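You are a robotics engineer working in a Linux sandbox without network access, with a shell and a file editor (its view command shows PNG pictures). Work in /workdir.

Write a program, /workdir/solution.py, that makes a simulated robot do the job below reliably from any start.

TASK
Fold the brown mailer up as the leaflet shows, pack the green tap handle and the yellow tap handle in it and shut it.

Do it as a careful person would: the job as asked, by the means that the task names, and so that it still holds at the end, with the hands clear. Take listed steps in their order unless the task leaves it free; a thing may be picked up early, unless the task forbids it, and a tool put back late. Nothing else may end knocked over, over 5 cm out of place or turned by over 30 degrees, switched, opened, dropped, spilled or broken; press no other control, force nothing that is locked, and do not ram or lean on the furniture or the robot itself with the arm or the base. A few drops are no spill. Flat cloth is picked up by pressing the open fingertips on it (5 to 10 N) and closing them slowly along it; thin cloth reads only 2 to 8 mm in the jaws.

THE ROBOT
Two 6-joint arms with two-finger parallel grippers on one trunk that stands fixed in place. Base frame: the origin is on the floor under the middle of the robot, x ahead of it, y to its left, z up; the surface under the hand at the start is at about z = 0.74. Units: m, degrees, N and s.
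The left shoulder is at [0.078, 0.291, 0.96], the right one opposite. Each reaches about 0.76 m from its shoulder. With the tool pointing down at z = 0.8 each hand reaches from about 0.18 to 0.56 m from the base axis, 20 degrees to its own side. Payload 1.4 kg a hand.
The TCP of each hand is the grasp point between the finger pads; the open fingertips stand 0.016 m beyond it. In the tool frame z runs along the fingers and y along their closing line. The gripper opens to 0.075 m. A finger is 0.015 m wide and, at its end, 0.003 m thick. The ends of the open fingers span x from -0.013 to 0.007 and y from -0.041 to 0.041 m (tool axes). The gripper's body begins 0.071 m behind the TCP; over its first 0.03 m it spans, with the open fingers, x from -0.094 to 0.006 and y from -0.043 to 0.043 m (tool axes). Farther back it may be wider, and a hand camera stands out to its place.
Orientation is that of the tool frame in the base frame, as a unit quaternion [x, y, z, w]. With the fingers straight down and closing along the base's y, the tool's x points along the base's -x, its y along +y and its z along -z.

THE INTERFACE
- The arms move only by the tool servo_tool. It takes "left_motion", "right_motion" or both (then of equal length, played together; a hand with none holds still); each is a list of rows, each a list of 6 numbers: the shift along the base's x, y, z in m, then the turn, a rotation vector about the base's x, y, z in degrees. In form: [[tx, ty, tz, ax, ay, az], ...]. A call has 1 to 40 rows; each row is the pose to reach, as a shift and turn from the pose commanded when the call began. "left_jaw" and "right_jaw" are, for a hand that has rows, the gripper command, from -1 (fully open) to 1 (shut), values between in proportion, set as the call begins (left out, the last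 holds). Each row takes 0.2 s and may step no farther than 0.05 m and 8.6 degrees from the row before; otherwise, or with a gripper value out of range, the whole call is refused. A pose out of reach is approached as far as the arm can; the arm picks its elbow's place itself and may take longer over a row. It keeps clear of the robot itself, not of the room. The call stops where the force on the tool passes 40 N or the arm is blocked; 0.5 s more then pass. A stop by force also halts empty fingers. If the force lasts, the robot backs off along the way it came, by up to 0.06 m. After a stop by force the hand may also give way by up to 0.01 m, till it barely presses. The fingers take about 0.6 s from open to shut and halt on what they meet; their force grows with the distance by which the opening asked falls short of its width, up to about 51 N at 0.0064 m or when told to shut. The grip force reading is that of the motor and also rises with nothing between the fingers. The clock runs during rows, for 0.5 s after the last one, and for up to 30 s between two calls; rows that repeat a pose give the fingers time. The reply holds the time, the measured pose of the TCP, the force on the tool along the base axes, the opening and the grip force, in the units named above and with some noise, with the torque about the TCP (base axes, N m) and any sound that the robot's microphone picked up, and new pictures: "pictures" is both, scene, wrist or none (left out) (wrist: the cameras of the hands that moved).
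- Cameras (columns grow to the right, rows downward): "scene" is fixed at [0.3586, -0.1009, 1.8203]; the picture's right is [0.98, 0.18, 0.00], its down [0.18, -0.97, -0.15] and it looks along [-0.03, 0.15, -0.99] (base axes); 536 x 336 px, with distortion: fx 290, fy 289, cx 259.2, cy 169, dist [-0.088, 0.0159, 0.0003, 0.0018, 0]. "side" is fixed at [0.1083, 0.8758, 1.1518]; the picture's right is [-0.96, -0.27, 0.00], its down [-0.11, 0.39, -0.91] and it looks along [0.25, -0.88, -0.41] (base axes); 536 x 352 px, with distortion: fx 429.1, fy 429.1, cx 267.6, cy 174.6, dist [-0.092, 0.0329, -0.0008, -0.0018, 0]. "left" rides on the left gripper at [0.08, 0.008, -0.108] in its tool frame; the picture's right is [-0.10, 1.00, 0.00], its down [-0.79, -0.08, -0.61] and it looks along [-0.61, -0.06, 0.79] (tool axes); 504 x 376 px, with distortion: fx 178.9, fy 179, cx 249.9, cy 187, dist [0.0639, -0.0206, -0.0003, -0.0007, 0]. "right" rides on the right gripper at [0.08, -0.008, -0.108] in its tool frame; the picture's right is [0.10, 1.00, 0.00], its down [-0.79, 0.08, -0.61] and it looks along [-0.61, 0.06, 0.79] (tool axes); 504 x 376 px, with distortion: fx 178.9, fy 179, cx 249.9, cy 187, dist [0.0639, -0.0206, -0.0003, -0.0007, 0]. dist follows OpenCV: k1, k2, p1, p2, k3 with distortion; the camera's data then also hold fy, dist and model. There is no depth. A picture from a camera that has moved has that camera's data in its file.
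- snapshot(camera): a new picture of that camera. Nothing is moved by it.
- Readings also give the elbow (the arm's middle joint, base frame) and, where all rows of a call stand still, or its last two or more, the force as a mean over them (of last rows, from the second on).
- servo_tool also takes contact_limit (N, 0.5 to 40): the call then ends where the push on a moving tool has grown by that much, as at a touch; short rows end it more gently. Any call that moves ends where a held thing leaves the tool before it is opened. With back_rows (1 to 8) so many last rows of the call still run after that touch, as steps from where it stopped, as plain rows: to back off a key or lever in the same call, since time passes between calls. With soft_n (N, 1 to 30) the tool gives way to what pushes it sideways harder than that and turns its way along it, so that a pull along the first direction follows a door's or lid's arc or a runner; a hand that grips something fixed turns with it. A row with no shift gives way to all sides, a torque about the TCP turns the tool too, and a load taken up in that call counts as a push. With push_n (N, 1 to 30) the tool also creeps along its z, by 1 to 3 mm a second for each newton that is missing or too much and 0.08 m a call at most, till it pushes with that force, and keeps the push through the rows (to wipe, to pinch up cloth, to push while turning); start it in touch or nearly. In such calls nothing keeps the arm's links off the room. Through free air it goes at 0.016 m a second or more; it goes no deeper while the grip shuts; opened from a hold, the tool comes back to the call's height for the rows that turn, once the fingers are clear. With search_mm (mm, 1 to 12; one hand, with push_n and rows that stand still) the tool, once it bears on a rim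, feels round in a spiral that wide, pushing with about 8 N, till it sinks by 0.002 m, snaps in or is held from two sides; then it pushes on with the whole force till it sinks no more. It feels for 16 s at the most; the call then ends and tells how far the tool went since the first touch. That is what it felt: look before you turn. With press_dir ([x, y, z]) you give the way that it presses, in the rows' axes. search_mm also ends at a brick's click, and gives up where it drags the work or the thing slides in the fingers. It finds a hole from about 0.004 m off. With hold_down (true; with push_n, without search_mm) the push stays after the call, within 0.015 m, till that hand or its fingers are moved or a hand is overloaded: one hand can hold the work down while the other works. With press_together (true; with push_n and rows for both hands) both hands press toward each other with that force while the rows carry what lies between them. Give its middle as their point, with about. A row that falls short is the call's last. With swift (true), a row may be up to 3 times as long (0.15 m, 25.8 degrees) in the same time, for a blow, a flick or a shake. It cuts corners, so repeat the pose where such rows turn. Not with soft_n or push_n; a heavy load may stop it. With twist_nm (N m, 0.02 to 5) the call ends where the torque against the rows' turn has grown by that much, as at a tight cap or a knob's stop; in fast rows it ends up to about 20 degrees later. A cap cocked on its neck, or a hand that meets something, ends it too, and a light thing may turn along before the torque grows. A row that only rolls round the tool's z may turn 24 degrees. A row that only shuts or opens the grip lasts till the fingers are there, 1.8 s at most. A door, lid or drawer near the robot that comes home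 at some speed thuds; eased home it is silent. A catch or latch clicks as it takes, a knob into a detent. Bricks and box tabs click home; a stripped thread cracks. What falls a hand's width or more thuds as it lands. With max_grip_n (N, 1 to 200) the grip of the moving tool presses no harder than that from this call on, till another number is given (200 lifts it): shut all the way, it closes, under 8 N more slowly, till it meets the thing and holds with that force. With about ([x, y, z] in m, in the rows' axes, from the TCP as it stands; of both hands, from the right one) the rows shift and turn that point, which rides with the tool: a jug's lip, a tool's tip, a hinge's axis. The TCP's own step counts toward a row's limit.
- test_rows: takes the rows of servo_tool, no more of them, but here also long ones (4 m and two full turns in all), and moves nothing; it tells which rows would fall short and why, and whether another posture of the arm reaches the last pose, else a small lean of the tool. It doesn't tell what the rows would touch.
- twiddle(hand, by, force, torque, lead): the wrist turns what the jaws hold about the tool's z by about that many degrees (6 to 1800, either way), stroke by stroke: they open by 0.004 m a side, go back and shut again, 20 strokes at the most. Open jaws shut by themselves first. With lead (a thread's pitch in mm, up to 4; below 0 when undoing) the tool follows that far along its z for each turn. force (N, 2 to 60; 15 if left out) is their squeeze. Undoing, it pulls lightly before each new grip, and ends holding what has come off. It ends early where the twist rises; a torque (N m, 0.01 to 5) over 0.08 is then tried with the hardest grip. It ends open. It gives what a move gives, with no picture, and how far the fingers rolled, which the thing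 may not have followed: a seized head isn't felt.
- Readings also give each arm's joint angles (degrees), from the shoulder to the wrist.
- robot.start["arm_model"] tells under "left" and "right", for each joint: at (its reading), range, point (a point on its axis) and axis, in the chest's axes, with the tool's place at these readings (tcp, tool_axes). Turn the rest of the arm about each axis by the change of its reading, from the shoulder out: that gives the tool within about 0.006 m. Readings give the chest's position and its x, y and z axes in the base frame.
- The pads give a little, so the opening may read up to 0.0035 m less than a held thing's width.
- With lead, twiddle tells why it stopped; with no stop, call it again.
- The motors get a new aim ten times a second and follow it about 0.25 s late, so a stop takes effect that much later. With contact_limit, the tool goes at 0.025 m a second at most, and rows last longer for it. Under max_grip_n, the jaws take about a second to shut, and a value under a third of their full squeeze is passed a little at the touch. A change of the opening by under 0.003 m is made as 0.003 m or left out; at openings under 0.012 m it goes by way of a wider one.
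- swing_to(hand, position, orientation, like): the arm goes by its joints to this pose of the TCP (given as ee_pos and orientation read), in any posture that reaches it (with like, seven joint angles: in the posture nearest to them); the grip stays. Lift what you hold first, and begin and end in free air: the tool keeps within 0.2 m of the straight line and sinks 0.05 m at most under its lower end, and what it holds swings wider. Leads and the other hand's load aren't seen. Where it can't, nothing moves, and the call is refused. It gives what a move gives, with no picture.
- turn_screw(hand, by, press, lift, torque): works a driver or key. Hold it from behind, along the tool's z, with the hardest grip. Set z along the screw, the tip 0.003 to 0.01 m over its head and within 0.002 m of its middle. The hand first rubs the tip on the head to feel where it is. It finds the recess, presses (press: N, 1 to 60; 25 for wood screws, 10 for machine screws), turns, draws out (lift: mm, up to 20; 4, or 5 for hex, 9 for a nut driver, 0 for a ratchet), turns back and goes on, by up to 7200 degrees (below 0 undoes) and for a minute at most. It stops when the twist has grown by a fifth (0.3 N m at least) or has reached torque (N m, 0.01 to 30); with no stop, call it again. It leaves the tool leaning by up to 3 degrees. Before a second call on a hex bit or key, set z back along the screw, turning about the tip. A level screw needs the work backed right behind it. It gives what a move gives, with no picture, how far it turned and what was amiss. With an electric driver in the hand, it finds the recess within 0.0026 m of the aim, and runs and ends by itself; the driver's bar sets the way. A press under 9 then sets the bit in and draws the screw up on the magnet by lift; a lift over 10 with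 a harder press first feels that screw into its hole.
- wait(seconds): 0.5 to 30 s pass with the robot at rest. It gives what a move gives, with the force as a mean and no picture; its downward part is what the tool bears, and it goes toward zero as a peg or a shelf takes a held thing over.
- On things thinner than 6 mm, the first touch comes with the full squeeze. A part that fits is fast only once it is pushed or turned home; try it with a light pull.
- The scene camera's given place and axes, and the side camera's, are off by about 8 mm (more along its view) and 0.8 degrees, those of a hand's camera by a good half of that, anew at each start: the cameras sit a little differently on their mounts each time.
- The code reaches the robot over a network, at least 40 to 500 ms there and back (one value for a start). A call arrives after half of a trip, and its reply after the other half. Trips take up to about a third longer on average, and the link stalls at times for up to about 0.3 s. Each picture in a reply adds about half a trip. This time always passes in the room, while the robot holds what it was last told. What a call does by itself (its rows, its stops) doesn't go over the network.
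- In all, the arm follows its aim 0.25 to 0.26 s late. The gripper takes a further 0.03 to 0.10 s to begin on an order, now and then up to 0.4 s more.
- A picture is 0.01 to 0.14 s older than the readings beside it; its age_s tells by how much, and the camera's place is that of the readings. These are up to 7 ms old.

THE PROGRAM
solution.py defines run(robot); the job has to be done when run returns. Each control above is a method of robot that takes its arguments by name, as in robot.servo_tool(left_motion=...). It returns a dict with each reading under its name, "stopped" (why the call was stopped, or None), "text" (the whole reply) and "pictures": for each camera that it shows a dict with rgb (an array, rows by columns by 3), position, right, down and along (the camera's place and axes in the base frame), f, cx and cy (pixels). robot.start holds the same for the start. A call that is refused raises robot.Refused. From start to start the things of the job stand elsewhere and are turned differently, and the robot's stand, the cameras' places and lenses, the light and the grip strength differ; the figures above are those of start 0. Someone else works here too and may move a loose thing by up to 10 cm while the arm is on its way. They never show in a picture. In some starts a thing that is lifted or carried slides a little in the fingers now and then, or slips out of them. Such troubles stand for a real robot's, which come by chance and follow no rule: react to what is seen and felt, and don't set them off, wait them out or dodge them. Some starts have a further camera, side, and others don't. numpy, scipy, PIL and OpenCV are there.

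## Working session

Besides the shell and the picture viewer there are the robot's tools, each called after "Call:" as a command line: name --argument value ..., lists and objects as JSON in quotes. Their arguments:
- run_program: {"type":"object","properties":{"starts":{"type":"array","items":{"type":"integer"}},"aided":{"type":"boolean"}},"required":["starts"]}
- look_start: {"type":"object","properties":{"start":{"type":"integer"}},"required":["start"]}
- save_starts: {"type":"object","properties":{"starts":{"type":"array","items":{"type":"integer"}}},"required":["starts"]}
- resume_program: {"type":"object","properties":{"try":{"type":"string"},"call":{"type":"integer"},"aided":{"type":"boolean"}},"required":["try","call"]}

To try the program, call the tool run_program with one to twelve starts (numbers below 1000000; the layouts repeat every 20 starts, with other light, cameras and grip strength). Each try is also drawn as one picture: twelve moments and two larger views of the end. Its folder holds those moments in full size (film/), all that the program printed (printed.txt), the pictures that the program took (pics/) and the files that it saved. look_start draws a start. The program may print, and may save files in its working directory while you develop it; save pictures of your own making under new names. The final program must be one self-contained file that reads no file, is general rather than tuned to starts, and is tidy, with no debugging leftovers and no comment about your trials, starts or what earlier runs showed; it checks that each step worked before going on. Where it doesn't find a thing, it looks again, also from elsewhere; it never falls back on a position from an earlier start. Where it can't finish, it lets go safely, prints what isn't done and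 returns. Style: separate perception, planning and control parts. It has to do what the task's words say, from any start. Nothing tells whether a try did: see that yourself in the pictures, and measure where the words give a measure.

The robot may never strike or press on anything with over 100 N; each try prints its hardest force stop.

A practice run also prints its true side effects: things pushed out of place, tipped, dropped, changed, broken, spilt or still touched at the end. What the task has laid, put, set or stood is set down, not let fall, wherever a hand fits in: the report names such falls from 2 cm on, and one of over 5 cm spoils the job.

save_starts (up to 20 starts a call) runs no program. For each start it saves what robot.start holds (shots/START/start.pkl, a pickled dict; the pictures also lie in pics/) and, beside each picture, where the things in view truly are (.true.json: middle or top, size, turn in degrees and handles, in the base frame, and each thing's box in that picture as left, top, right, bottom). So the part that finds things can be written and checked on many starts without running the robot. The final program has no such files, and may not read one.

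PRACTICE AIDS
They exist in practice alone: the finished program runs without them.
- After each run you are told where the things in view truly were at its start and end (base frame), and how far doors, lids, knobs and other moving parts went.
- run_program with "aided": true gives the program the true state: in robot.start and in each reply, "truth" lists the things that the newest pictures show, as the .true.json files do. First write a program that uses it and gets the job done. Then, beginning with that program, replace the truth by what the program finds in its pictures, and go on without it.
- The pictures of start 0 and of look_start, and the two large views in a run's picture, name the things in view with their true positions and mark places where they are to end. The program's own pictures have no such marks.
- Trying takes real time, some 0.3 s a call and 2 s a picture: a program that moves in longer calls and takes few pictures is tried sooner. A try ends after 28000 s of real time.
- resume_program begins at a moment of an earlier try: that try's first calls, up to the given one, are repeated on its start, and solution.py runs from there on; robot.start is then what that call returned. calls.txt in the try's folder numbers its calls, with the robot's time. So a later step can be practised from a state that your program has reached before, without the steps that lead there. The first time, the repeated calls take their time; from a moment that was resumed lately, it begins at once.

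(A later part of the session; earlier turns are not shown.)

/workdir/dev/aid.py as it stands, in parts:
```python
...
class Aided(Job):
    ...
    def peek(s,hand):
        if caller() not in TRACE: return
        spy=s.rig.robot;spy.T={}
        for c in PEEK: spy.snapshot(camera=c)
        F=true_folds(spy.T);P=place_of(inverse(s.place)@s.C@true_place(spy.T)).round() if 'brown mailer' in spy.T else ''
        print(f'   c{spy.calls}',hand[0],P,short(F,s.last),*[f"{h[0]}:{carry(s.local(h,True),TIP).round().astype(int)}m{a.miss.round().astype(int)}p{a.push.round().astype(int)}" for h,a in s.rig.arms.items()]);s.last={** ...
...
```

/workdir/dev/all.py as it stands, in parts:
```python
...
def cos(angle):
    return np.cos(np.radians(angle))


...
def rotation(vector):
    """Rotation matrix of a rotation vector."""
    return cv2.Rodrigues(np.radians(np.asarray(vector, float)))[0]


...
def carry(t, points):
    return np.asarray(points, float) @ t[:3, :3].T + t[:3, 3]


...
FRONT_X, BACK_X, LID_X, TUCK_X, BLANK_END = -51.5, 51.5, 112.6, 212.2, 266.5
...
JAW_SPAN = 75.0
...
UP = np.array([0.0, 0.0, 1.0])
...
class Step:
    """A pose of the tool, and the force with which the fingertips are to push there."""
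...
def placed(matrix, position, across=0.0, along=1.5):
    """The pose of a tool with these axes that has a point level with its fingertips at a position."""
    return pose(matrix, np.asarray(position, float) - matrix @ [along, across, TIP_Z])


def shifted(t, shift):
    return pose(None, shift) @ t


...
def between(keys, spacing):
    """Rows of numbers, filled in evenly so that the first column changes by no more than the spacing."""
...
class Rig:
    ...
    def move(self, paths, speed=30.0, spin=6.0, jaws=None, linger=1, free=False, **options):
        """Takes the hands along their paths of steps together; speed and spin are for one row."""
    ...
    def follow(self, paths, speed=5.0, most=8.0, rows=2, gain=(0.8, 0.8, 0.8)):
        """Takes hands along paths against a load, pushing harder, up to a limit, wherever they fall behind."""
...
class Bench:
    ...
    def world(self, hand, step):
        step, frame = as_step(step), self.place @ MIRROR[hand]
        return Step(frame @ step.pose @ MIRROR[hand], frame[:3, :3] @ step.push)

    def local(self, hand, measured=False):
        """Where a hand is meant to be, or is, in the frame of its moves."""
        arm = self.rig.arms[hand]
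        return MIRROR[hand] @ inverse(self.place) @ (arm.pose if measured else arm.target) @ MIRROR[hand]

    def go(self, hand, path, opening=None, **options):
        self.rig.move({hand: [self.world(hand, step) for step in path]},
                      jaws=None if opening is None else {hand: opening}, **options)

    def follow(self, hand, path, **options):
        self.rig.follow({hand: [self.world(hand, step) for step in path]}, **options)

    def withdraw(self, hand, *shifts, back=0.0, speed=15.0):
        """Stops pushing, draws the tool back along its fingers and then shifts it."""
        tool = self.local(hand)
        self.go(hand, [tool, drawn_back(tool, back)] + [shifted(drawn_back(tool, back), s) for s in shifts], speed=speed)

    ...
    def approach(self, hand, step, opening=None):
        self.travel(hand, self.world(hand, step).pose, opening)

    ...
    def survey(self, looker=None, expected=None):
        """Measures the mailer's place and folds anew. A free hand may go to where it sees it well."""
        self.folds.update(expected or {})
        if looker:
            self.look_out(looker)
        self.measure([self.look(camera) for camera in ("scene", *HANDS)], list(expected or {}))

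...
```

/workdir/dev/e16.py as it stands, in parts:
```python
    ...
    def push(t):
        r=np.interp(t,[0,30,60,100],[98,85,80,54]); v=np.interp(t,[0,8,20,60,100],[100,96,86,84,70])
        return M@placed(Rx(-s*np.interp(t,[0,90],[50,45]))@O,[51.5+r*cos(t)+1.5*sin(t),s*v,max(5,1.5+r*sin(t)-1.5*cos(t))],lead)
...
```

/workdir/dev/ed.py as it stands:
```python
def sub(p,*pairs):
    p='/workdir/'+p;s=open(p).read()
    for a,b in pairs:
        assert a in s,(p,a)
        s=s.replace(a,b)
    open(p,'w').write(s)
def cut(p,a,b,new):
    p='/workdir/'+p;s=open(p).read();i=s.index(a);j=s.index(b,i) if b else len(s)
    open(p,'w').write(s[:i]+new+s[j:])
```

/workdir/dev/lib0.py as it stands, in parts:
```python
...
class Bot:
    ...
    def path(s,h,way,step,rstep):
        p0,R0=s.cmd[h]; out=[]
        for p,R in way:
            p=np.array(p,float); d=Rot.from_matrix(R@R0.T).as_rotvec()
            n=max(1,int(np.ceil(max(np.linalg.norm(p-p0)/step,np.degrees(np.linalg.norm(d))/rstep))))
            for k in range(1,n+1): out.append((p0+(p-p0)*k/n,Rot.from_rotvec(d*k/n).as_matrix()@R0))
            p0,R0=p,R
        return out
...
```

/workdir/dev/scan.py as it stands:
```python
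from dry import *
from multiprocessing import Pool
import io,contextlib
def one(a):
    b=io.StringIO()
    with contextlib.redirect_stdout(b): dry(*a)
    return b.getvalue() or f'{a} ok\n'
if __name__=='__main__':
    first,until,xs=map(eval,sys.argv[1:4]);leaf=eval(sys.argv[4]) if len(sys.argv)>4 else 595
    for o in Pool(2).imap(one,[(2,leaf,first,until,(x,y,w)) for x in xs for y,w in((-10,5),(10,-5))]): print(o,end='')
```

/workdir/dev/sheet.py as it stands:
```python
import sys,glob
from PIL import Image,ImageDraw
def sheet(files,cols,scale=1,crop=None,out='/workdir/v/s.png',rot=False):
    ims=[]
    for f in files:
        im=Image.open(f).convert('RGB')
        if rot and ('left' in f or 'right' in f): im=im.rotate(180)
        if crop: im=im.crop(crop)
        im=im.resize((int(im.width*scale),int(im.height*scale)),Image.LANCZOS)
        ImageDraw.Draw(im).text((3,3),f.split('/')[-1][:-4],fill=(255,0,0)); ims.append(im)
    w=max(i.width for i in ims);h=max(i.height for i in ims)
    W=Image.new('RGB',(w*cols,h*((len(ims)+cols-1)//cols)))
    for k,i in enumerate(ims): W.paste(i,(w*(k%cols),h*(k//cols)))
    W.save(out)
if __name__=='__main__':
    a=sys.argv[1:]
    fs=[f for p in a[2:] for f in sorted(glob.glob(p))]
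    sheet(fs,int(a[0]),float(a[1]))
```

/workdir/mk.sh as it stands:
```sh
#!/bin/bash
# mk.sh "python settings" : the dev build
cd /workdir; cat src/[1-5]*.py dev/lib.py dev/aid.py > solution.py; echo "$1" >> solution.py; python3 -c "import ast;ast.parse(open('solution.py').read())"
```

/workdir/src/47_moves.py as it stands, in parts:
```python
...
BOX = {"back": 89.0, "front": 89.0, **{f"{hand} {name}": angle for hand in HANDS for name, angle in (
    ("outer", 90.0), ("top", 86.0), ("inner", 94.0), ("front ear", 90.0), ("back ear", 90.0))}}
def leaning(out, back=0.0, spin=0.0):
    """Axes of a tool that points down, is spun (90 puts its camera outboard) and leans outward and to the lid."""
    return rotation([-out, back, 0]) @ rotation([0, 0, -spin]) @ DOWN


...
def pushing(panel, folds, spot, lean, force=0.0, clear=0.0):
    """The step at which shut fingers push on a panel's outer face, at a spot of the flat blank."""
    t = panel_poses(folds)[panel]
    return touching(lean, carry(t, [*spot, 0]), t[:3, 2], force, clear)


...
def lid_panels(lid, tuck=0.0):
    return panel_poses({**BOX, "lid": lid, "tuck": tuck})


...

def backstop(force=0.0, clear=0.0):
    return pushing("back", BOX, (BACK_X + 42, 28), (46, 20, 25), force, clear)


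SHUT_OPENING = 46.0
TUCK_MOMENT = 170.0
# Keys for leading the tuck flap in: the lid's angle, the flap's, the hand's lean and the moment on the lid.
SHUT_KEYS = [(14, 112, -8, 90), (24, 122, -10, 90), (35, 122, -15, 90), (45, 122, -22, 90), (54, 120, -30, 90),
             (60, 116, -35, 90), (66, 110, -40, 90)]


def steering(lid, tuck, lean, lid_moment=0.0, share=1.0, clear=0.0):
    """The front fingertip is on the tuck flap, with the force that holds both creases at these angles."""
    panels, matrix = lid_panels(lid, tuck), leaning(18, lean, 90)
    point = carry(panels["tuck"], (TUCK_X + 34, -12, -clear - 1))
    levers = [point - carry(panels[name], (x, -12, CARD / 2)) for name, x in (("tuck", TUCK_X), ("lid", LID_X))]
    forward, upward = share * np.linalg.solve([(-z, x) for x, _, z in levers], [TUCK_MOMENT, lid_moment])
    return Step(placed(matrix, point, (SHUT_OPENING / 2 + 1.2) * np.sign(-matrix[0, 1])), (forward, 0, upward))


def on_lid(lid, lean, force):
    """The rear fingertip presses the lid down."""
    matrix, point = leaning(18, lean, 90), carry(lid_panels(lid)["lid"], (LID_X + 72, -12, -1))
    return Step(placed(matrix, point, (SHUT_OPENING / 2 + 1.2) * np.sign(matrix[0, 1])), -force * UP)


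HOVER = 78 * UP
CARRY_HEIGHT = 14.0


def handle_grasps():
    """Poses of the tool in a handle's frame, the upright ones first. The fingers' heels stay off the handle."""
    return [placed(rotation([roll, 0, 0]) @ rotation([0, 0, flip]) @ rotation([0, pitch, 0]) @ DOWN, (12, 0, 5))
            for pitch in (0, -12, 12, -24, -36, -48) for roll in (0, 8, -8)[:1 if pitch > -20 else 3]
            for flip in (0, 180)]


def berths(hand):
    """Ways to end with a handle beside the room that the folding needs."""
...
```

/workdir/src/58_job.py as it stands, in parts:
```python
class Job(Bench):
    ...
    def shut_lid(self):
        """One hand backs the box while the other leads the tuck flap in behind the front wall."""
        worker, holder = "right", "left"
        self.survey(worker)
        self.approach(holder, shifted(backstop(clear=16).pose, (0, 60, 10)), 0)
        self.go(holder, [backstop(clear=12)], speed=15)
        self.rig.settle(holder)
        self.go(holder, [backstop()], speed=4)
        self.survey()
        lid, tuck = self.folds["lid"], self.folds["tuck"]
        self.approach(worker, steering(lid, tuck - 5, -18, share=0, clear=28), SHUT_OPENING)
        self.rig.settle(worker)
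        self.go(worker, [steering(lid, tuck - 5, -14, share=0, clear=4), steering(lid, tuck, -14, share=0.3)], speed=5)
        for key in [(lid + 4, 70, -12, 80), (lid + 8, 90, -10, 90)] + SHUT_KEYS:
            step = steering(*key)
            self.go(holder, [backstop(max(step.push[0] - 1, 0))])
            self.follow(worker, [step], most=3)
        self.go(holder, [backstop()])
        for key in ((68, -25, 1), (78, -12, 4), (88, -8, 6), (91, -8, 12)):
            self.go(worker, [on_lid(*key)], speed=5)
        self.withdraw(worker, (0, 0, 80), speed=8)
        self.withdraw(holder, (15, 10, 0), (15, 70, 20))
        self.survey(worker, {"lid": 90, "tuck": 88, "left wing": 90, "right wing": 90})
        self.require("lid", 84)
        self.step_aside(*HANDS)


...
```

```bash
cd /workdir/dev; python3 - <<'E'
from ed import *
cut('src/47_moves.py','def backstop(','HOVER = ','''def backstop(force=0.0, clear=0.0):
    return pushing("back", BOX, (BACK_X + 42, 20), (46, 20, 25), force, clear)


CREASE_STIFFNESS = 3.2
TUCK_REST = 52.0
# Keys for leading the tuck flap in: the lid's angle, the flap's, and the fingertips' ways from the crease between them.
CLASP_KEYS = [(48, 76, 46, 24), (48, 92, 42, 27), (48, 106, 40, 30), (49, 116, 38, 30), (54, 116, 38, 32),
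              (59, 116, 36, 32), (65, 112, 32, 32)]


def lid_spot(panel, way, lid, tuck=0.0):
    return carry(lid_panels(lid, tuck)[panel], (TUCK_X + way, -16, 0))


def over_lid(lean):
    return rotation([0, lean, 0]) @ leaning(18, 0, 90)


def on_lid(lid, way, lean, opening, force=0.0, clear=0.0):
    """The rear fingertip of the open hand presses on the lid, so far from the tuck flap's crease."""
    matrix, inward = over_lid(lean), lid_panels(lid)["lid"][:3, 2]
    return Step(placed(matrix, lid_spot("lid", -way, lid) - clear * inward, opening / 2 * np.sign(matrix[0, 1])),
                force * inward)


def clasping(lid, tuck, on_flap, on_top):
    """The opening and the step with which the rear fingertip holds the lid and the front one bends the tuck flap."""
    panels, length = lid_panels(lid, tuck), TUCK_X - LID_X
    front, rear = lid_spot("tuck", on_flap, lid, tuck), lid_spot("lid", -on_top, lid)
    bending = CREASE_STIFFNESS * (tuck - TUCK_REST) / on_flap
    holding = (CREASE_STIFFNESS * (0.42 * lid + 7) - bending * (on_flap + length * cos(tuck))) / (length - on_top)
    x, _, z = rear - front
    return np.hypot(x, z), Step(placed(over_lid(-np.degrees(np.arctan2(z, x))), (front + rear) / 2),
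                                bending * panels["tuck"][:3, 2] + max(holding, 0) * panels["lid"][:3, 2])


''')
cut('src/58_job.py','        self.go(holder, [backstop()], speed=4)','        self.withdraw(worker, (0, 0, 80)','''        self.go(holder, [backstop(clear=-5)], speed=4)
        self.survey()
        stop, lid = self.local(holder), self.folds["lid"]
        self.approach(worker, shifted(on_lid(lid, 20, 0, JAW_SPAN, clear=14).pose, 70 * UP), JAW_SPAN)
        self.go(worker, [on_lid(lid, 20, 0, JAW_SPAN, clear=14)], speed=12, free=True)
        self.follow(worker, [on_lid(angle, 20, -angle / 8, JAW_SPAN, 1.2) for angle, in between([[lid], [48]], 6)],
                    speed=8, most=2, rows=3)
        for key in CLASP_KEYS:
            opening, step = clasping(*key)
            self.go(holder, [Step(stop, (-max(step.push[0] - 1, 0), 0, 0))])
            self.go(worker, [step], opening, speed=5)
            self.follow(worker, [step], most=3)
        self.go(holder, [stop])
        for key in ((68, 30, -15, 56, 2), (78, 28, -12, 56, 4), (88, 28, -8, 56, 6), (91, 28, -8, 56, 12)):
            self.go(worker, [on_lid(*key)], key[3], speed=5)
''')
E
python3 scan.py 12 14 385,; cd ..; ./mk.sh "RESUME=('069_start2',13);TRACE=('shut_lid',);GOES=('right',)"
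```

```text
(2, 385, -10, 5) 12 TROUBLE an arm has no free way to where it has to go ['fold_wings:1893', 'fold_wing:1873', 'approach:1474', 'travel:1470', 'plan:889']
(2, 385, -10, 5) 12 fold_wings/fold_wing/approach:1888 {'joint': 1}
(2, 385, -10, 5) 12 fold_wings/fold_wing:1888 {'joint': 4}
(2, 385, -10, 5) 12 fold_wings/fold_wing/withdraw:1888 {'joint': 7}
(2, 385, -10, 5) 12 fold_wings/leave_wall/withdraw:1889 {'joint': 1}
(2, 385, -10, 5) 12 fold_wings/survey/look_out:1890 {'joint': 4}
(2, 385, 10, -5) 12 TROUBLE an arm has no free way to where it has to go ['fold_wings:1888', 'fold_wing:1873', 'approach:1474', 'travel:1470', 'plan:889']
```

Call:
resume_program --try "069_start2" --call 717 --aided true

```text
start 2: the program ran to its end; ended at 1349 s after 95 calls; force stops 0; side effects: none; picture: runs/071_start2/film.png
truly, at the start (base frame, m): brown mailer middle [0.292, 0.077, 0.741], turned -116.0 degrees; green tap handle middle [0.539, 0.387, 0.749], turned -50.0 degrees; brown mailer inside top [0.295, 0.075, 0.743], turned -116.0 degrees; yellow tap handle middle [0.473, -0.218, 0.749], turned -41.0 degrees; brown mailer left inner wall middle [0.378, 0.258, 0.741], turned to -0.0 degrees (shut 90.0, open 0.0); brown mailer right inner wall middle [0.205, -0.104, 0.741], turned to -0.0 degrees (shut 90.0, open 0.0); brown mailer left front ear middle [0.272, 0.222, 0.741], turned to -0.0 degrees (shut 90.0, open 0.0); brown mailer left wall top middle [0.364, 0.228, 0.741], turned to -0.0 degrees (shut 90.0, open 0.0); brown mailer right lid wing middle [0.389, -0.096, 0.741], turned to 0.0 degrees (shut 90.0, open 0.0); brown mailer right wall top middle [0.219, -0.074, 0.741], turned to -0.0 degrees (shut 90.0, open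 0.0); brown mailer right back ear middle [0.311, -0.068, 0.741], turned to 0.0 degrees (shut 90.0, open 0.0); brown mailer left outer wall middle [0.35, 0.198, 0.741], turned to -0.0 degrees (shut 90.0, open 0.0)
truly, at the end (base frame, m): brown mailer middle [0.339, -0.043, 0.741], turned -84.0 degrees; green tap handle middle [0.361, -0.041, 0.752], turned -83.0 degrees; brown mailer inside top [0.343, -0.042, 0.743], turned -84.0 degrees; yellow tap handle middle [0.322, -0.048, 0.752], turned 91.0 degrees; brown mailer left lid wing middle [0.364, 0.05, 0.854], turned to 94.9 degrees (shut 90.0, open 0.0); brown mailer left back ear middle [0.358, 0.06, 0.771], turned to 89.4 degrees (shut 90.0, open 0.0); brown mailer right lid wing middle [0.383, -0.128, 0.854], turned to 96.1 degrees (shut 90.0, open 0.0); brown mailer left wall top middle [0.329, 0.057, 0.803], turned to 82.8 degrees (shut 90.0, open 0.0); brown mailer left outer wall middle [0.329, 0.06, 0.772], turned to 89.6 degrees (shut 90.0, open 0.0); brown mailer left inner wall middle [0.329, 0.053, 0.774], turned to 96.5 degrees (shut 90.0, open 0.0); brown mailer right wall top middle [0.35, -0.142, 0.803], turned to 83.4 degrees (shut 90.0, open 0.0); brown mailer lid middle [0.395, -0.037, 0.852], turned to -4.0 degrees (shut 90.0, open 0.0); brown mailer left front ear middle [0.3, 0.054, 0.771], turned to 89.4 degrees (shut 90.0, open 0.0); brown mailer tuck flap middle [0.382, -0.038, 0.923], turned to 44.4 degrees (shut 90.0, open 0.0); brown mailer back wall middle [0.391, -0.037, 0.772], turned to 89.3 degrees (shut 90.0, open 0.0); brown mailer right outer wall middle [0.35, -0.146, 0.772], turned to 89.6 degrees (shut 90.0, open 0.0)
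truly, parts that move: brown mailer left inner wall turns from 90 (shut) to 0 (open) degrees: -0 at the start, -0 to 96.5 on the way, 96.5 at the end; brown mailer right inner wall turns from 90 (shut) to 0 (open) degrees: -0 at the start, -0 to 95.9 on the way, 95.9 at the end; brown mailer left front ear turns from 90 (shut) to 0 (open) degrees: -0 at the start, -0 to 89.4 on the way, 89.4 at the end; brown mailer left wall top turns from 90 (shut) to 0 (open) degrees: -0 at the start, -0 to 82.8 on the way, 82.8 at the end; brown mailer right lid wing turns from 90 (shut) to 0 (open) degrees: 0 at the start, 0 to 96.4 on the way, 96.1 at the end; brown mailer right wall top turns from 90 (shut) to 0 (open) degrees: -0 at the start, -0 to 83.4 on the way, 83.4 at the end; brown mailer right back ear turns from 90 (shut) to 0 (open) degrees: 0 at the start, 0 to 89.4 on the way, 89.4 at the end; brown mailer left outer wall turns from 90 (shut) to 0 (open) degrees: -0 at the start, -0 to 89.6 on the way, 89.6 at the end
shut the lid call 717 t 0
49 shut_lid c721 [362.8, -0.4, 0.3] d[1, 0, 0] tuck=48
50 shut_lid c730 [361.8, -0.5, 0.3] d[-1, 0, 0] 
   c734 r [-0.  0. -0.]  l:[59 20 43]m[-2 -1  0]p[0 0 0] r:[ 38 -18 141]m[ 1 -1  0]p[0 0 0]
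   c743 r [-44.  -5.   8.] lid=10 l:[59 20 43]m[-2 -1  0]p[0 0 0] r:[-43 -17 114]m[1 1 1]p[-2  0  0]
   c747 r [-53.  -5.   8.] lid=4 tuck=55 l:[57 20 43]m[ 0 -1  0]p[0 0 0] r:[-28 -17 112]m[-3  1 -1]p[ 1  0 -1]
   c750 r [-53.  -5.   8.]  l:[57 20 43]m[ 0 -1  0]p[0 0 0] r:[-28 -17 112]m[-3  1 -1]p[ 1  0 -1]
   c754 r [-52.  -5.   7.] tuck=68 l:[55 18 43]m[1 1 0]p[-1  0  0] r:[-18 -15 107]m[-6  2  0]p[ 2  0 -2]
   c757 r [-52.  -5.   7.]  l:[55 19 43]m[2 1 0]p[-1  0  0] r:[-18 -15 107]m[-6  2  0]p[ 2  0 -2]
   c761 r [-48.  -4.   3.] tuck=74 l:[47 18 43]m[10  1  0]p[-3  0  0] r:[ -9 -15 106]m[-10   2  -2]p[ 4  0 -2]
   c764 r [-48.  -4.   3.]  l:[47 18 43]m[10  1  0]p[-3  0  0] r:[ -9 -15 106]m[-10   2  -2]p[ 4  0 -2]
   c768 r [-45.  -5.   1.] lid=9 l:[43 19 42]m[14  1  2]p[-3  0  0] r:[ -5 -14 108]m[-11   3  -6]p[ 4  0 -3]
   c771 r [-45.  -5.   1.]  l:[43 19 42]m[13  1  2]p[-3  0  0] r:[ -5 -14 108]m[-11   3  -6]p[ 4  0 -3]
   c775 r [-43.  -4.  -1.] tuck=78 l:[43 19 42]m[13  1  2]p[-3  0  0] r:[  0 -14 108]m[-18   3 -12]p[ 4  0 -3]
   c778 r [-43.  -4.  -1.]  l:[44 19 42]m[13  1  2]p[-3  0  0] r:[  0 -14 108]m[-18   3 -12]p[ 4  0 -3]
   c782 r [-43.  -4.  -1.] tuck=82 l:[42 19 41]m[14  1  2]p[-4  0  0] r:[  3 -14 108]m[-23   3 -18]p[ 5  0 -2]
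   c785 r [-43.  -4.  -1.]  l:[43 19 42]m[14  1  2]p[-4  0  0] r:[  3 -15 108]m[-23   3 -18]p[ 5  0 -2]
   c789 r [-42.  -4.  -1.]  l:[39 18 42]m[17  2  1]p[-4  0  0] r:[  3 -14 108]m[-27   3 -24]p[ 5  0 -2]
   c792 r [-42.  -4.  -1.]  l:[40 18 42]m[17  2  1]p[-4  0  0] r:[  3 -14 108]m[-27   3 -24]p[ 5  0 -2]
   c796 r [-42.  -4.  -1.] lid=18 tuck=70 l:[58 19 44]m[-1  1 -1]p[0 0 0] r:[-30 -21  91]m[-8 -4 -6]p[-1  0 -2]
   c799 r [-43.  -4.  -0.]  l:[58 19 44]m[-1  1 -1]p[0 0 0] r:[-32 -21  87]m[-12  -4 -13]p[-1  0 -4]
   c802 r [-43.  -4.  -1.] lid=16 tuck=87 l:[58 19 44]m[-1  1 -1]p[0 0 0] r:[-26 -20  81]m[-20  -2 -17]p[ 0  0 -6]
   c805 r [-42.  -4.  -1.] lid=21 l:[58 19 44]m[-1  1 -1]p[0 0 0] r:[-23 -19  79]m[-24  -2 -19]p[  0   0 -12]
  STOP stopped in row 10 (right hand): the held thing left the tool; the commanded pose is now the measured
51 shut_lid c812 [347.7, -39.8, 7.3] d[-14, -39, 7] lid=-4 tuck=44
TROUBLE the crease of the lid stands at -4 degrees ['shut_lid:1922', 'require:1530']
```

```bash
cd /workdir/dev; python3 - <<'E'
from ed import *
cut('src/47_moves.py','def on_lid(','def clasping(','''def on_flap(lid, force=0.0, clear=0.0):
    """The front fingertip of the open hand presses straight down on the tuck flap, which brings the lid down."""
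    matrix, tuck = over_lid(-12), TUCK_REST + min(5 * force, 8)
    return Step(placed(matrix, lid_spot("tuck", 42, lid, tuck) + clear * UP, -30 * np.sign(matrix[0, 1])), -force * UP)


def on_lid(lid, lean, force):
    """The rear fingertip of the open hand presses the lid down."""
    matrix = over_lid(lean)
    return Step(placed(matrix, lid_spot("lid", -29, lid), 30 * np.sign(matrix[0, 1])), -force * UP)


''')
cut('src/58_job.py','        self.approach(worker, shifted(on_lid(lid, 20','        self.withdraw(worker, (0, 0, 80)','''        self.approach(worker, on_flap(lid, clear=40), 60)
        self.go(worker, [on_flap(lid, clear=10)], speed=12, free=True)
        self.follow(worker, [on_flap(lid)] + [on_flap(angle, 1.2) for angle, in between([[lid + 6], [45]], 6)],
                    speed=6, most=2, rows=3)
        for key in CLASP_KEYS:
            opening, step = clasping(*key)
            paths = {worker: [self.world(worker, step)],
                     holder: [self.world(holder, Step(stop, (-max(step.push[0] - 1, 0), 0, 0)))]}
            self.rig.move(paths, speed=5, jaws={worker: opening})
            self.rig.follow({hand: path * 2 for hand, path in paths.items()}, most=3, rows=1)
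            self.go(worker, [self.rig.arms[worker].step], speed=5) if 0 else getattr(self,'peek')(worker)
        self.rig.move({worker: [self.world(worker, on_lid(69, -18, 2))], holder: [self.world(holder, stop)]},
                      speed=4, jaws={worker: 60})
        self.go(worker, [on_lid(78, -12, 4), on_lid(88, -8, 6), on_lid(91, -8, 12)], speed=4)
''')
sub('src/58_job.py',("self.go(worker, [self.rig.arms[worker].step], speed=5) if 0 else getattr(self,'peek')(worker)","self.peek(worker)"))
E
cd ..; ./mk.sh "RESUME=('069_start2',13);TRACE=('shut_lid',);GOES=('right',)"
```

```text
(no output)
```

Call:
resume_program --try "069_start2" --call 717 --aided true

```text
start 2: the program ran to its end; ended at 1349 s after 75 calls; force stops 0; side effects: none; picture: runs/072_start2/film.png
truly, at the start (base frame, m): brown mailer middle [0.292, 0.077, 0.741], turned -116.0 degrees; green tap handle middle [0.539, 0.387, 0.749], turned -50.0 degrees; brown mailer inside top [0.295, 0.075, 0.743], turned -116.0 degrees; yellow tap handle middle [0.473, -0.218, 0.749], turned -41.0 degrees; brown mailer left inner wall middle [0.378, 0.258, 0.741], turned to -0.0 degrees (shut 90.0, open 0.0); brown mailer right inner wall middle [0.205, -0.104, 0.741], turned to -0.0 degrees (shut 90.0, open 0.0); brown mailer left front ear middle [0.272, 0.222, 0.741], turned to -0.0 degrees (shut 90.0, open 0.0); brown mailer left wall top middle [0.364, 0.228, 0.741], turned to -0.0 degrees (shut 90.0, open 0.0); brown mailer right lid wing middle [0.389, -0.096, 0.741], turned to 0.0 degrees (shut 90.0, open 0.0); brown mailer right wall top middle [0.219, -0.074, 0.741], turned to -0.0 degrees (shut 90.0, open 0.0); brown mailer right back ear middle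 [0.311, -0.068, 0.741], turned to 0.0 degrees (shut 90.0, open 0.0); brown mailer left outer wall middle [0.35, 0.198, 0.741], turned to -0.0 degrees (shut 90.0, open 0.0)
truly, at the end (base frame, m): brown mailer middle [0.389, -0.13, 0.741], turned -142.0 degrees; green tap handle middle [0.403, -0.151, 0.752], turned -141.0 degrees; brown mailer inside top [0.391, -0.133, 0.743], turned -142.0 degrees; yellow tap handle middle [0.378, -0.12, 0.752], turned 31.0 degrees; brown mailer tuck flap middle [0.389, -0.131, 0.906], turned to 61.1 degrees (shut 90.0, open 0.0); brown mailer lid middle [0.413, -0.161, 0.851], turned to 14.9 degrees (shut 90.0, open 0.0); brown mailer right lid wing middle [0.329, -0.2, 0.845], turned to 96.1 degrees (shut 90.0, open 0.0); brown mailer right wall top middle [0.31, -0.192, 0.803], turned to 83.3 degrees (shut 90.0, open 0.0); brown mailer left lid wing middle [0.47, -0.089, 0.845], turned to 95.0 degrees (shut 90.0, open 0.0); brown mailer back wall middle [0.421, -0.171, 0.772], turned to 89.5 degrees (shut 90.0, open 0.0); brown mailer left wall top middle [0.467, -0.068, 0.803], turned to 82.7 degrees (shut 90.0, open 0.0); brown mailer left outer wall middle [0.47, -0.066, 0.772], turned to 89.6 degrees (shut 90.0, open 0.0); brown mailer right inner wall middle [0.313, -0.19, 0.774], turned to 96.0 degrees (shut 90.0, open 0.0); brown mailer left inner wall middle [0.464, -0.071, 0.774], turned to 96.5 degrees (shut 90.0, open 0.0); brown mailer right outer wall middle [0.307, -0.194, 0.772], turned to 89.6 degrees (shut 90.0, open 0.0); brown mailer front wall middle [0.357, -0.09, 0.772], turned to 89.9 degrees (shut 90.0, open 0.0)
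truly, parts that move: brown mailer left inner wall turns from 90 (shut) to 0 (open) degrees: -0 at the start, -0 to 96.5 on the way, 96.5 at the end; brown mailer right inner wall turns from 90 (shut) to 0 (open) degrees: -0 at the start, -0 to 96 on the way, 96 at the end; brown mailer left front ear turns from 90 (shut) to 0 (open) degrees: -0 at the start, -0 to 89.5 on the way, 89.5 at the end; brown mailer left wall top turns from 90 (shut) to 0 (open) degrees: -0 at the start, -0 to 82.8 on the way, 82.7 at the end; brown mailer right lid wing turns from 90 (shut) to 0 (open) degrees: 0 at the start, 0 to 96.4 on the way, 96.1 at the end; brown mailer right wall top turns from 90 (shut) to 0 (open) degrees: -0 at the start, -0 to 83.4 on the way, 83.3 at the end; brown mailer right back ear turns from 90 (shut) to 0 (open) degrees: 0 at the start, 0 to 89.4 on the way, 89.4 at the end; brown mailer left outer wall turns from 90 (shut) to 0 (open) degrees: -0 at the start, -0 to 89.6 on the way, 89.6 at the end
== 13 shut the lid call 717 t 0
49 shut_lid c721 [362.8, -0.4, 0.3] d[1, 0, 0] tuck=48
50 shut_lid c730 [361.8, -0.5, 1.3] d[-1, 0, 1] 
   c734 r [ 0.  0. -0.] tuck=50 l:[59 20 43]m[-2 -1  1]p[0 0 0] r:[ 62 -19 207]m[ 1 -2  2]p[0 0 0]
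   c746 r [ 1.  0. -0.] lid=41 tuck=64 l:[59 20 43]m[-2 -1  0]p[0 0 0] r:[-30 -18 133]m[2 0 0]p[-1  0 -1]
   c751 r [ 1.  0. -0.] lid=46 tuck=78 l:[59 19 43]m[-1 -1  0]p[0 0 0] r:[-31 -17 111]m[0 0 0]p[ 1  0 -2]
   c756 r [ 1.  0. -0.] lid=49 tuck=91 l:[57 18 43]m[0 0 0]p[-1  0  0] r:[-24 -17 106]m[0 1 1]p[ 3  0 -2]
  STOP stopped in row 4 (right hand): the held thing left the tool; the commanded pose is now the measured 
   c762 r [ 0.  0. -0.] tuck=108 l:[57 18 43]m[0 0 1]p[-2  0  0] r:[-16 -17 105]m[-2  1 -1]p[ 5  0 -3]
   c767 r [ 0.  0. -0.] tuck=118 l:[57 17 43]m[1 1 1]p[-3  0  0] r:[-15 -17 102]m[-1  1  0]p[ 4  0 -2]
   c772 r [ 0.  0. -0.] lid=51 tuck=121 l:[56 17 43]m[1 2 1]p[-3  1  0] r:[-16 -16  96]m[-2  1 -1]p[ 4  0 -2]
   c777 r [ 0.  0. -0.] tuck=128 l:[56 17 42]m[1 1 1]p[-3  1  0] r:[-14 -16  94]m[-6  1 -4]p[ 3  0 -3]
   c782 r [ 0.  0. -0.] lid=54 l:[56 17 44]m[1 1 0]p[-4  1  0] r:[-16 -16  92]m[-9  1 -7]p[ 4  1 -4]
   c786 r [-3.  2. -1.] lid=43 tuck=125 l:[60 17 46]m[-3  2 -2]p[0 0 0] r:[ -6 -19  75]m[-42  -2 -15]p[  0   0 -12]
51 shut_lid c792 [399.7, -125.6, -50.7] d[38, -125, -52] B=90 lid=15 tuck=61
TROUBLE the crease of the lid stands at 15 degrees ['shut_lid:1929', 'require:1535']
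```

```bash
cd /workdir; ls runs/072_start2/pics/*.png | tail -26 | xargs -n1 basename | tr '\n' ' '; python3 - <<'E'
import sys,glob;sys.path.insert(0,'dev')
from sheet import *
fs=sorted(glob.glob('runs/072_start2/pics/*.png'))
R=[f for f in fs if 'right' in f][-8:-2];L=[f for f in fs if 'left' in f][-8:-2]
sheet(R+L,4,0.8,rot=True)
E
```

```text
795_scene.png 796_left.png 797_right.png 800_left.png 801_right.png 812_left.png 813_right.png 817_left.png 818_right.png 822_left.png 823_right.png 828_left.png 829_right.png 833_left.png 834_right.png 838_left.png 839_right.png 843_left.png 844_right.png 848_left.png 849_right.png 852_left.png 853_right.png 858_scene.png 859_left.png 860_right.png 
```

View /workdir/v/s.png

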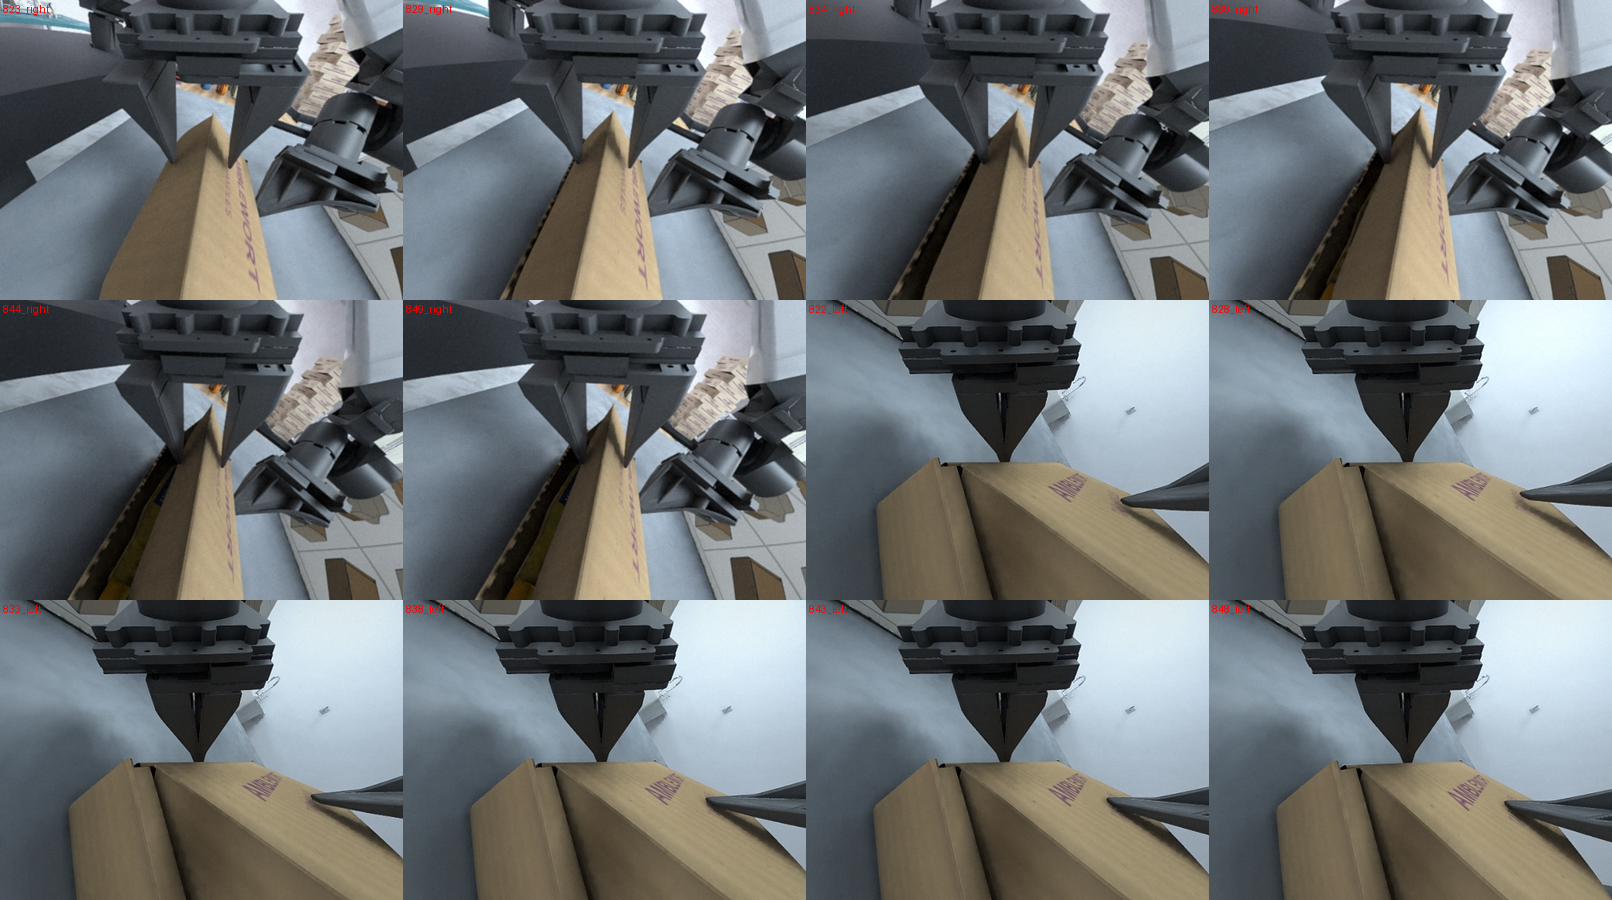

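```bash
cd /workdir/dev; python3 - <<'E'
from ed import *
cut('src/47_moves.py','CLASP_KEYS = [','def lid_spot','''CLASP_KEYS = [(48, 76, 46, 24), (48, 92, 42, 27), (48, 104, 38, 29), (49, 112, 35, 31)]
# Keys for pressing the lid down: its angle, the hand's lean, the force and the opening.
PRESS_KEYS = [(66, -30, 2.5, 44), (69, -22, 2.5, 49), (73, -15, 3, 55), (80, -12, 4, 60), (91, -8, 9, 60)]


''')
sub('src/47_moves.py',("def on_lid(lid, lean, force):","def on_lid(lid, lean, force, opening):"),('lid_spot("lid", -29, lid), 30 * np','lid_spot("lid", -30, lid), opening / 2 * np'))
cut('src/58_job.py','        for key in CLASP_KEYS:','        self.withdraw(worker, (0, 0, 80)','''        for key in CLASP_KEYS:
            opening, step = clasping(*key)
            paths = {worker: [self.world(worker, step)],
                     holder: [self.world(holder, Step(stop, (-max(step.push[0] - 1, 0), 0, 0)))]}
            self.rig.move(paths, speed=5, jaws={worker: opening})
            self.rig.follow({hand: path * 2 for hand, path in paths.items()}, most=3, rows=1)
            self.peek(worker)
        self.go(worker, [step], max_grip_n=9)
        for angles in ((51, 53, 55, 55),(57, 59, 59),(61, 63, 64, 64, 64)):
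            self.follow(worker, [Step(clasping(angle, *key[1:])[1].pose, (2, 0, -3.5)) for angle in angles], most=4)
        self.go(holder, [stop])
        for key in PRESS_KEYS:
            self.go(worker, [on_lid(*key)], key[3], speed=4)
''')
sub('src/58_job.py',("""        self.go(worker, [step], max_grip_n=9)
""",""),("clear=10)], speed=12, free=True)","clear=10)], speed=12, free=True, max_grip_n=9)"))
E
cd ..; ./mk.sh "RESUME=('069_start2',13);TRACE=('shut_lid',);GOES=('right',)"
```

```text
(no output)
```

Call:
resume_program --try "069_start2" --call 717 --aided true

```text
start 2: the program ran to its end; ended at 1357 s after 86 calls; force stops 0; side effects: none; picture: runs/073_start2/film.png
truly, at the start (base frame, m): brown mailer middle [0.292, 0.077, 0.741], turned -116.0 degrees; green tap handle middle [0.539, 0.387, 0.749], turned -50.0 degrees; brown mailer inside top [0.295, 0.075, 0.743], turned -116.0 degrees; yellow tap handle middle [0.473, -0.218, 0.749], turned -41.0 degrees; brown mailer left inner wall middle [0.378, 0.258, 0.741], turned to -0.0 degrees (shut 90.0, open 0.0); brown mailer right inner wall middle [0.205, -0.104, 0.741], turned to -0.0 degrees (shut 90.0, open 0.0); brown mailer left front ear middle [0.272, 0.222, 0.741], turned to -0.0 degrees (shut 90.0, open 0.0); brown mailer left wall top middle [0.364, 0.228, 0.741], turned to -0.0 degrees (shut 90.0, open 0.0); brown mailer right lid wing middle [0.389, -0.096, 0.741], turned to 0.0 degrees (shut 90.0, open 0.0); brown mailer right wall top middle [0.219, -0.074, 0.741], turned to -0.0 degrees (shut 90.0, open 0.0); brown mailer right back ear middle [0.311, -0.068, 0.741], turned to 0.0 degrees (shut 90.0, open 0.0); brown mailer left outer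 wall middle [0.35, 0.198, 0.741], turned to -0.0 degrees (shut 90.0, open 0.0)
truly, at the end (base frame, m): yellow tap handle middle [0.337, -0.007, 0.752], turned 82.0 degrees
truly, parts that move: brown mailer left inner wall turns from 90 (shut) to 0 (open) degrees: -0 at the start, -0 to 96.5 on the way, 96.5 at the end; brown mailer right inner wall turns from 90 (shut) to 0 (open) degrees: -0 at the start, -0 to 95.9 on the way, 95.9 at the end; brown mailer left front ear turns from 90 (shut) to 0 (open) degrees: -0 at the start, -0 to 89.4 on the way, 89.4 at the end; brown mailer left wall top turns from 90 (shut) to 0 (open) degrees: -0 at the start, -0 to 82.8 on the way, 82.8 at the end; brown mailer right lid wing turns from 90 (shut) to 0 (open) degrees: 0 at the start, 0 to 96.4 on the way, 96.3 at the end; brown mailer right wall top turns from 90 (shut) to 0 (open) degrees: -0 at the start, -0 to 83.4 on the way, 83.4 at the end; brown mailer right back ear turns from 90 (shut) to 0 (open) degrees: 0 at the start, 0 to 89.4 on the way, 89.4 at the end; brown mailer left outer wall turns from 90 (shut) to 0 (open) degrees: -0 at the start, -0 to 89.6 on the way, 89.6 at the end
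== 13 shut the lid call 717 t 0
49 shut_lid c721 [362.8, -0.4, 0.3] d[1, 0, 0] tuck=48
50 shut_lid c730 [361.8, -0.5, 0.3] d[-1, 0, 0] 
   c734 r [-0.  0. -0.]  l:[59 20 44]m[-2 -1  0]p[0 0 0] r:[ 62 -19 206]m[ 1 -1  2]p[0 0 0]
   c746 r [ 1.  0. -0.] lid=41 tuck=64 l:[59 20 44]m[-2 -1 -1]p[0 0 0] r:[-29 -18 135]m[ 0 -1 -1]p[-1  0 -1]
   c751 r [ 1.  0. -0.] lid=46 tuck=76 l:[58 19 43]m[-1  0  1]p[0 0 0] r:[-31 -18 112]m[1 0 0]p[ 1  0 -2]
   c756 r [1. 0. 1.] lid=48 tuck=90 l:[57 19 43]m[-1  0  0]p[-2  0  1] r:[-24 -17 107]m[0 0 0]p[ 3  0 -2]
   c761 r [1. 0. 1.] tuck=105 l:[57 19 43]m[0 0 1]p[-3  0  0] r:[-18 -17 106]m[-1  0 -1]p[ 4  0 -3]
   c766 r [1. 0. 1.] tuck=111 l:[57 19 43]m[0 1 1]p[-3  0  0] r:[-17 -17 105]m[ 0  0 -1]p[ 5  1 -4]
   c770 r [1. 0. 1.] lid=55 l:[57 19 43]m[0 1 1]p[-3  0  0] r:[-22 -17  96]m[1 0 0]p[ 2  0 -3]
   c774 r [1. 0. 1.] lid=60 l:[57 19 43]m[0 1 1]p[-3  0  0] r:[-24 -18  89]m[2 0 2]p[ 2  0 -3]
   c779 r [1. 0. 1.] lid=64 l:[57 19 43]m[0 1 1]p[-3  0  0] r:[-26 -17  84]m[2 0 1]p[ 3  0 -4]
   c783 r [3. 0. 1.] tuck=106 l:[60 20 43]m[-3  0  1]p[0 0 0] r:[-26 -18  84]m[-3 -1 -1]p[ 0  0 -2]
   c786 r [3. 0. 1.]  l:[60 20 43]m[-3  0  1]p[0 0 0] r:[-28 -19  85]m[-7 -2 -3]p[ 0  0 -2]
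   c789 r [2. 0. 1.]  l:[60 20 43]m[-3  0  1]p[0 0 0] r:[-28 -19  84]m[-12  -2  -5]p[ 0  0 -3]
   c792 r [2. 0. 1.] lid=73 tuck=102 l:[60 20 43]m[-3  0  1]p[0 0 0] r:[-34 -19  74]m[-11  -1  -2]p[ 0  0 -4]
   c795 r [ 1. -1.  1.] lid=91 tuck=88 l:[60 20 43]m[-3  0  1]p[0 0 0] r:[-40 -16  57]m[-7  1  3]p[ 0  0 -9]
51 shut_lid c801 [362.9, -1.4, 1.3] d[1, -1, 1] 
END t 1357.3
```

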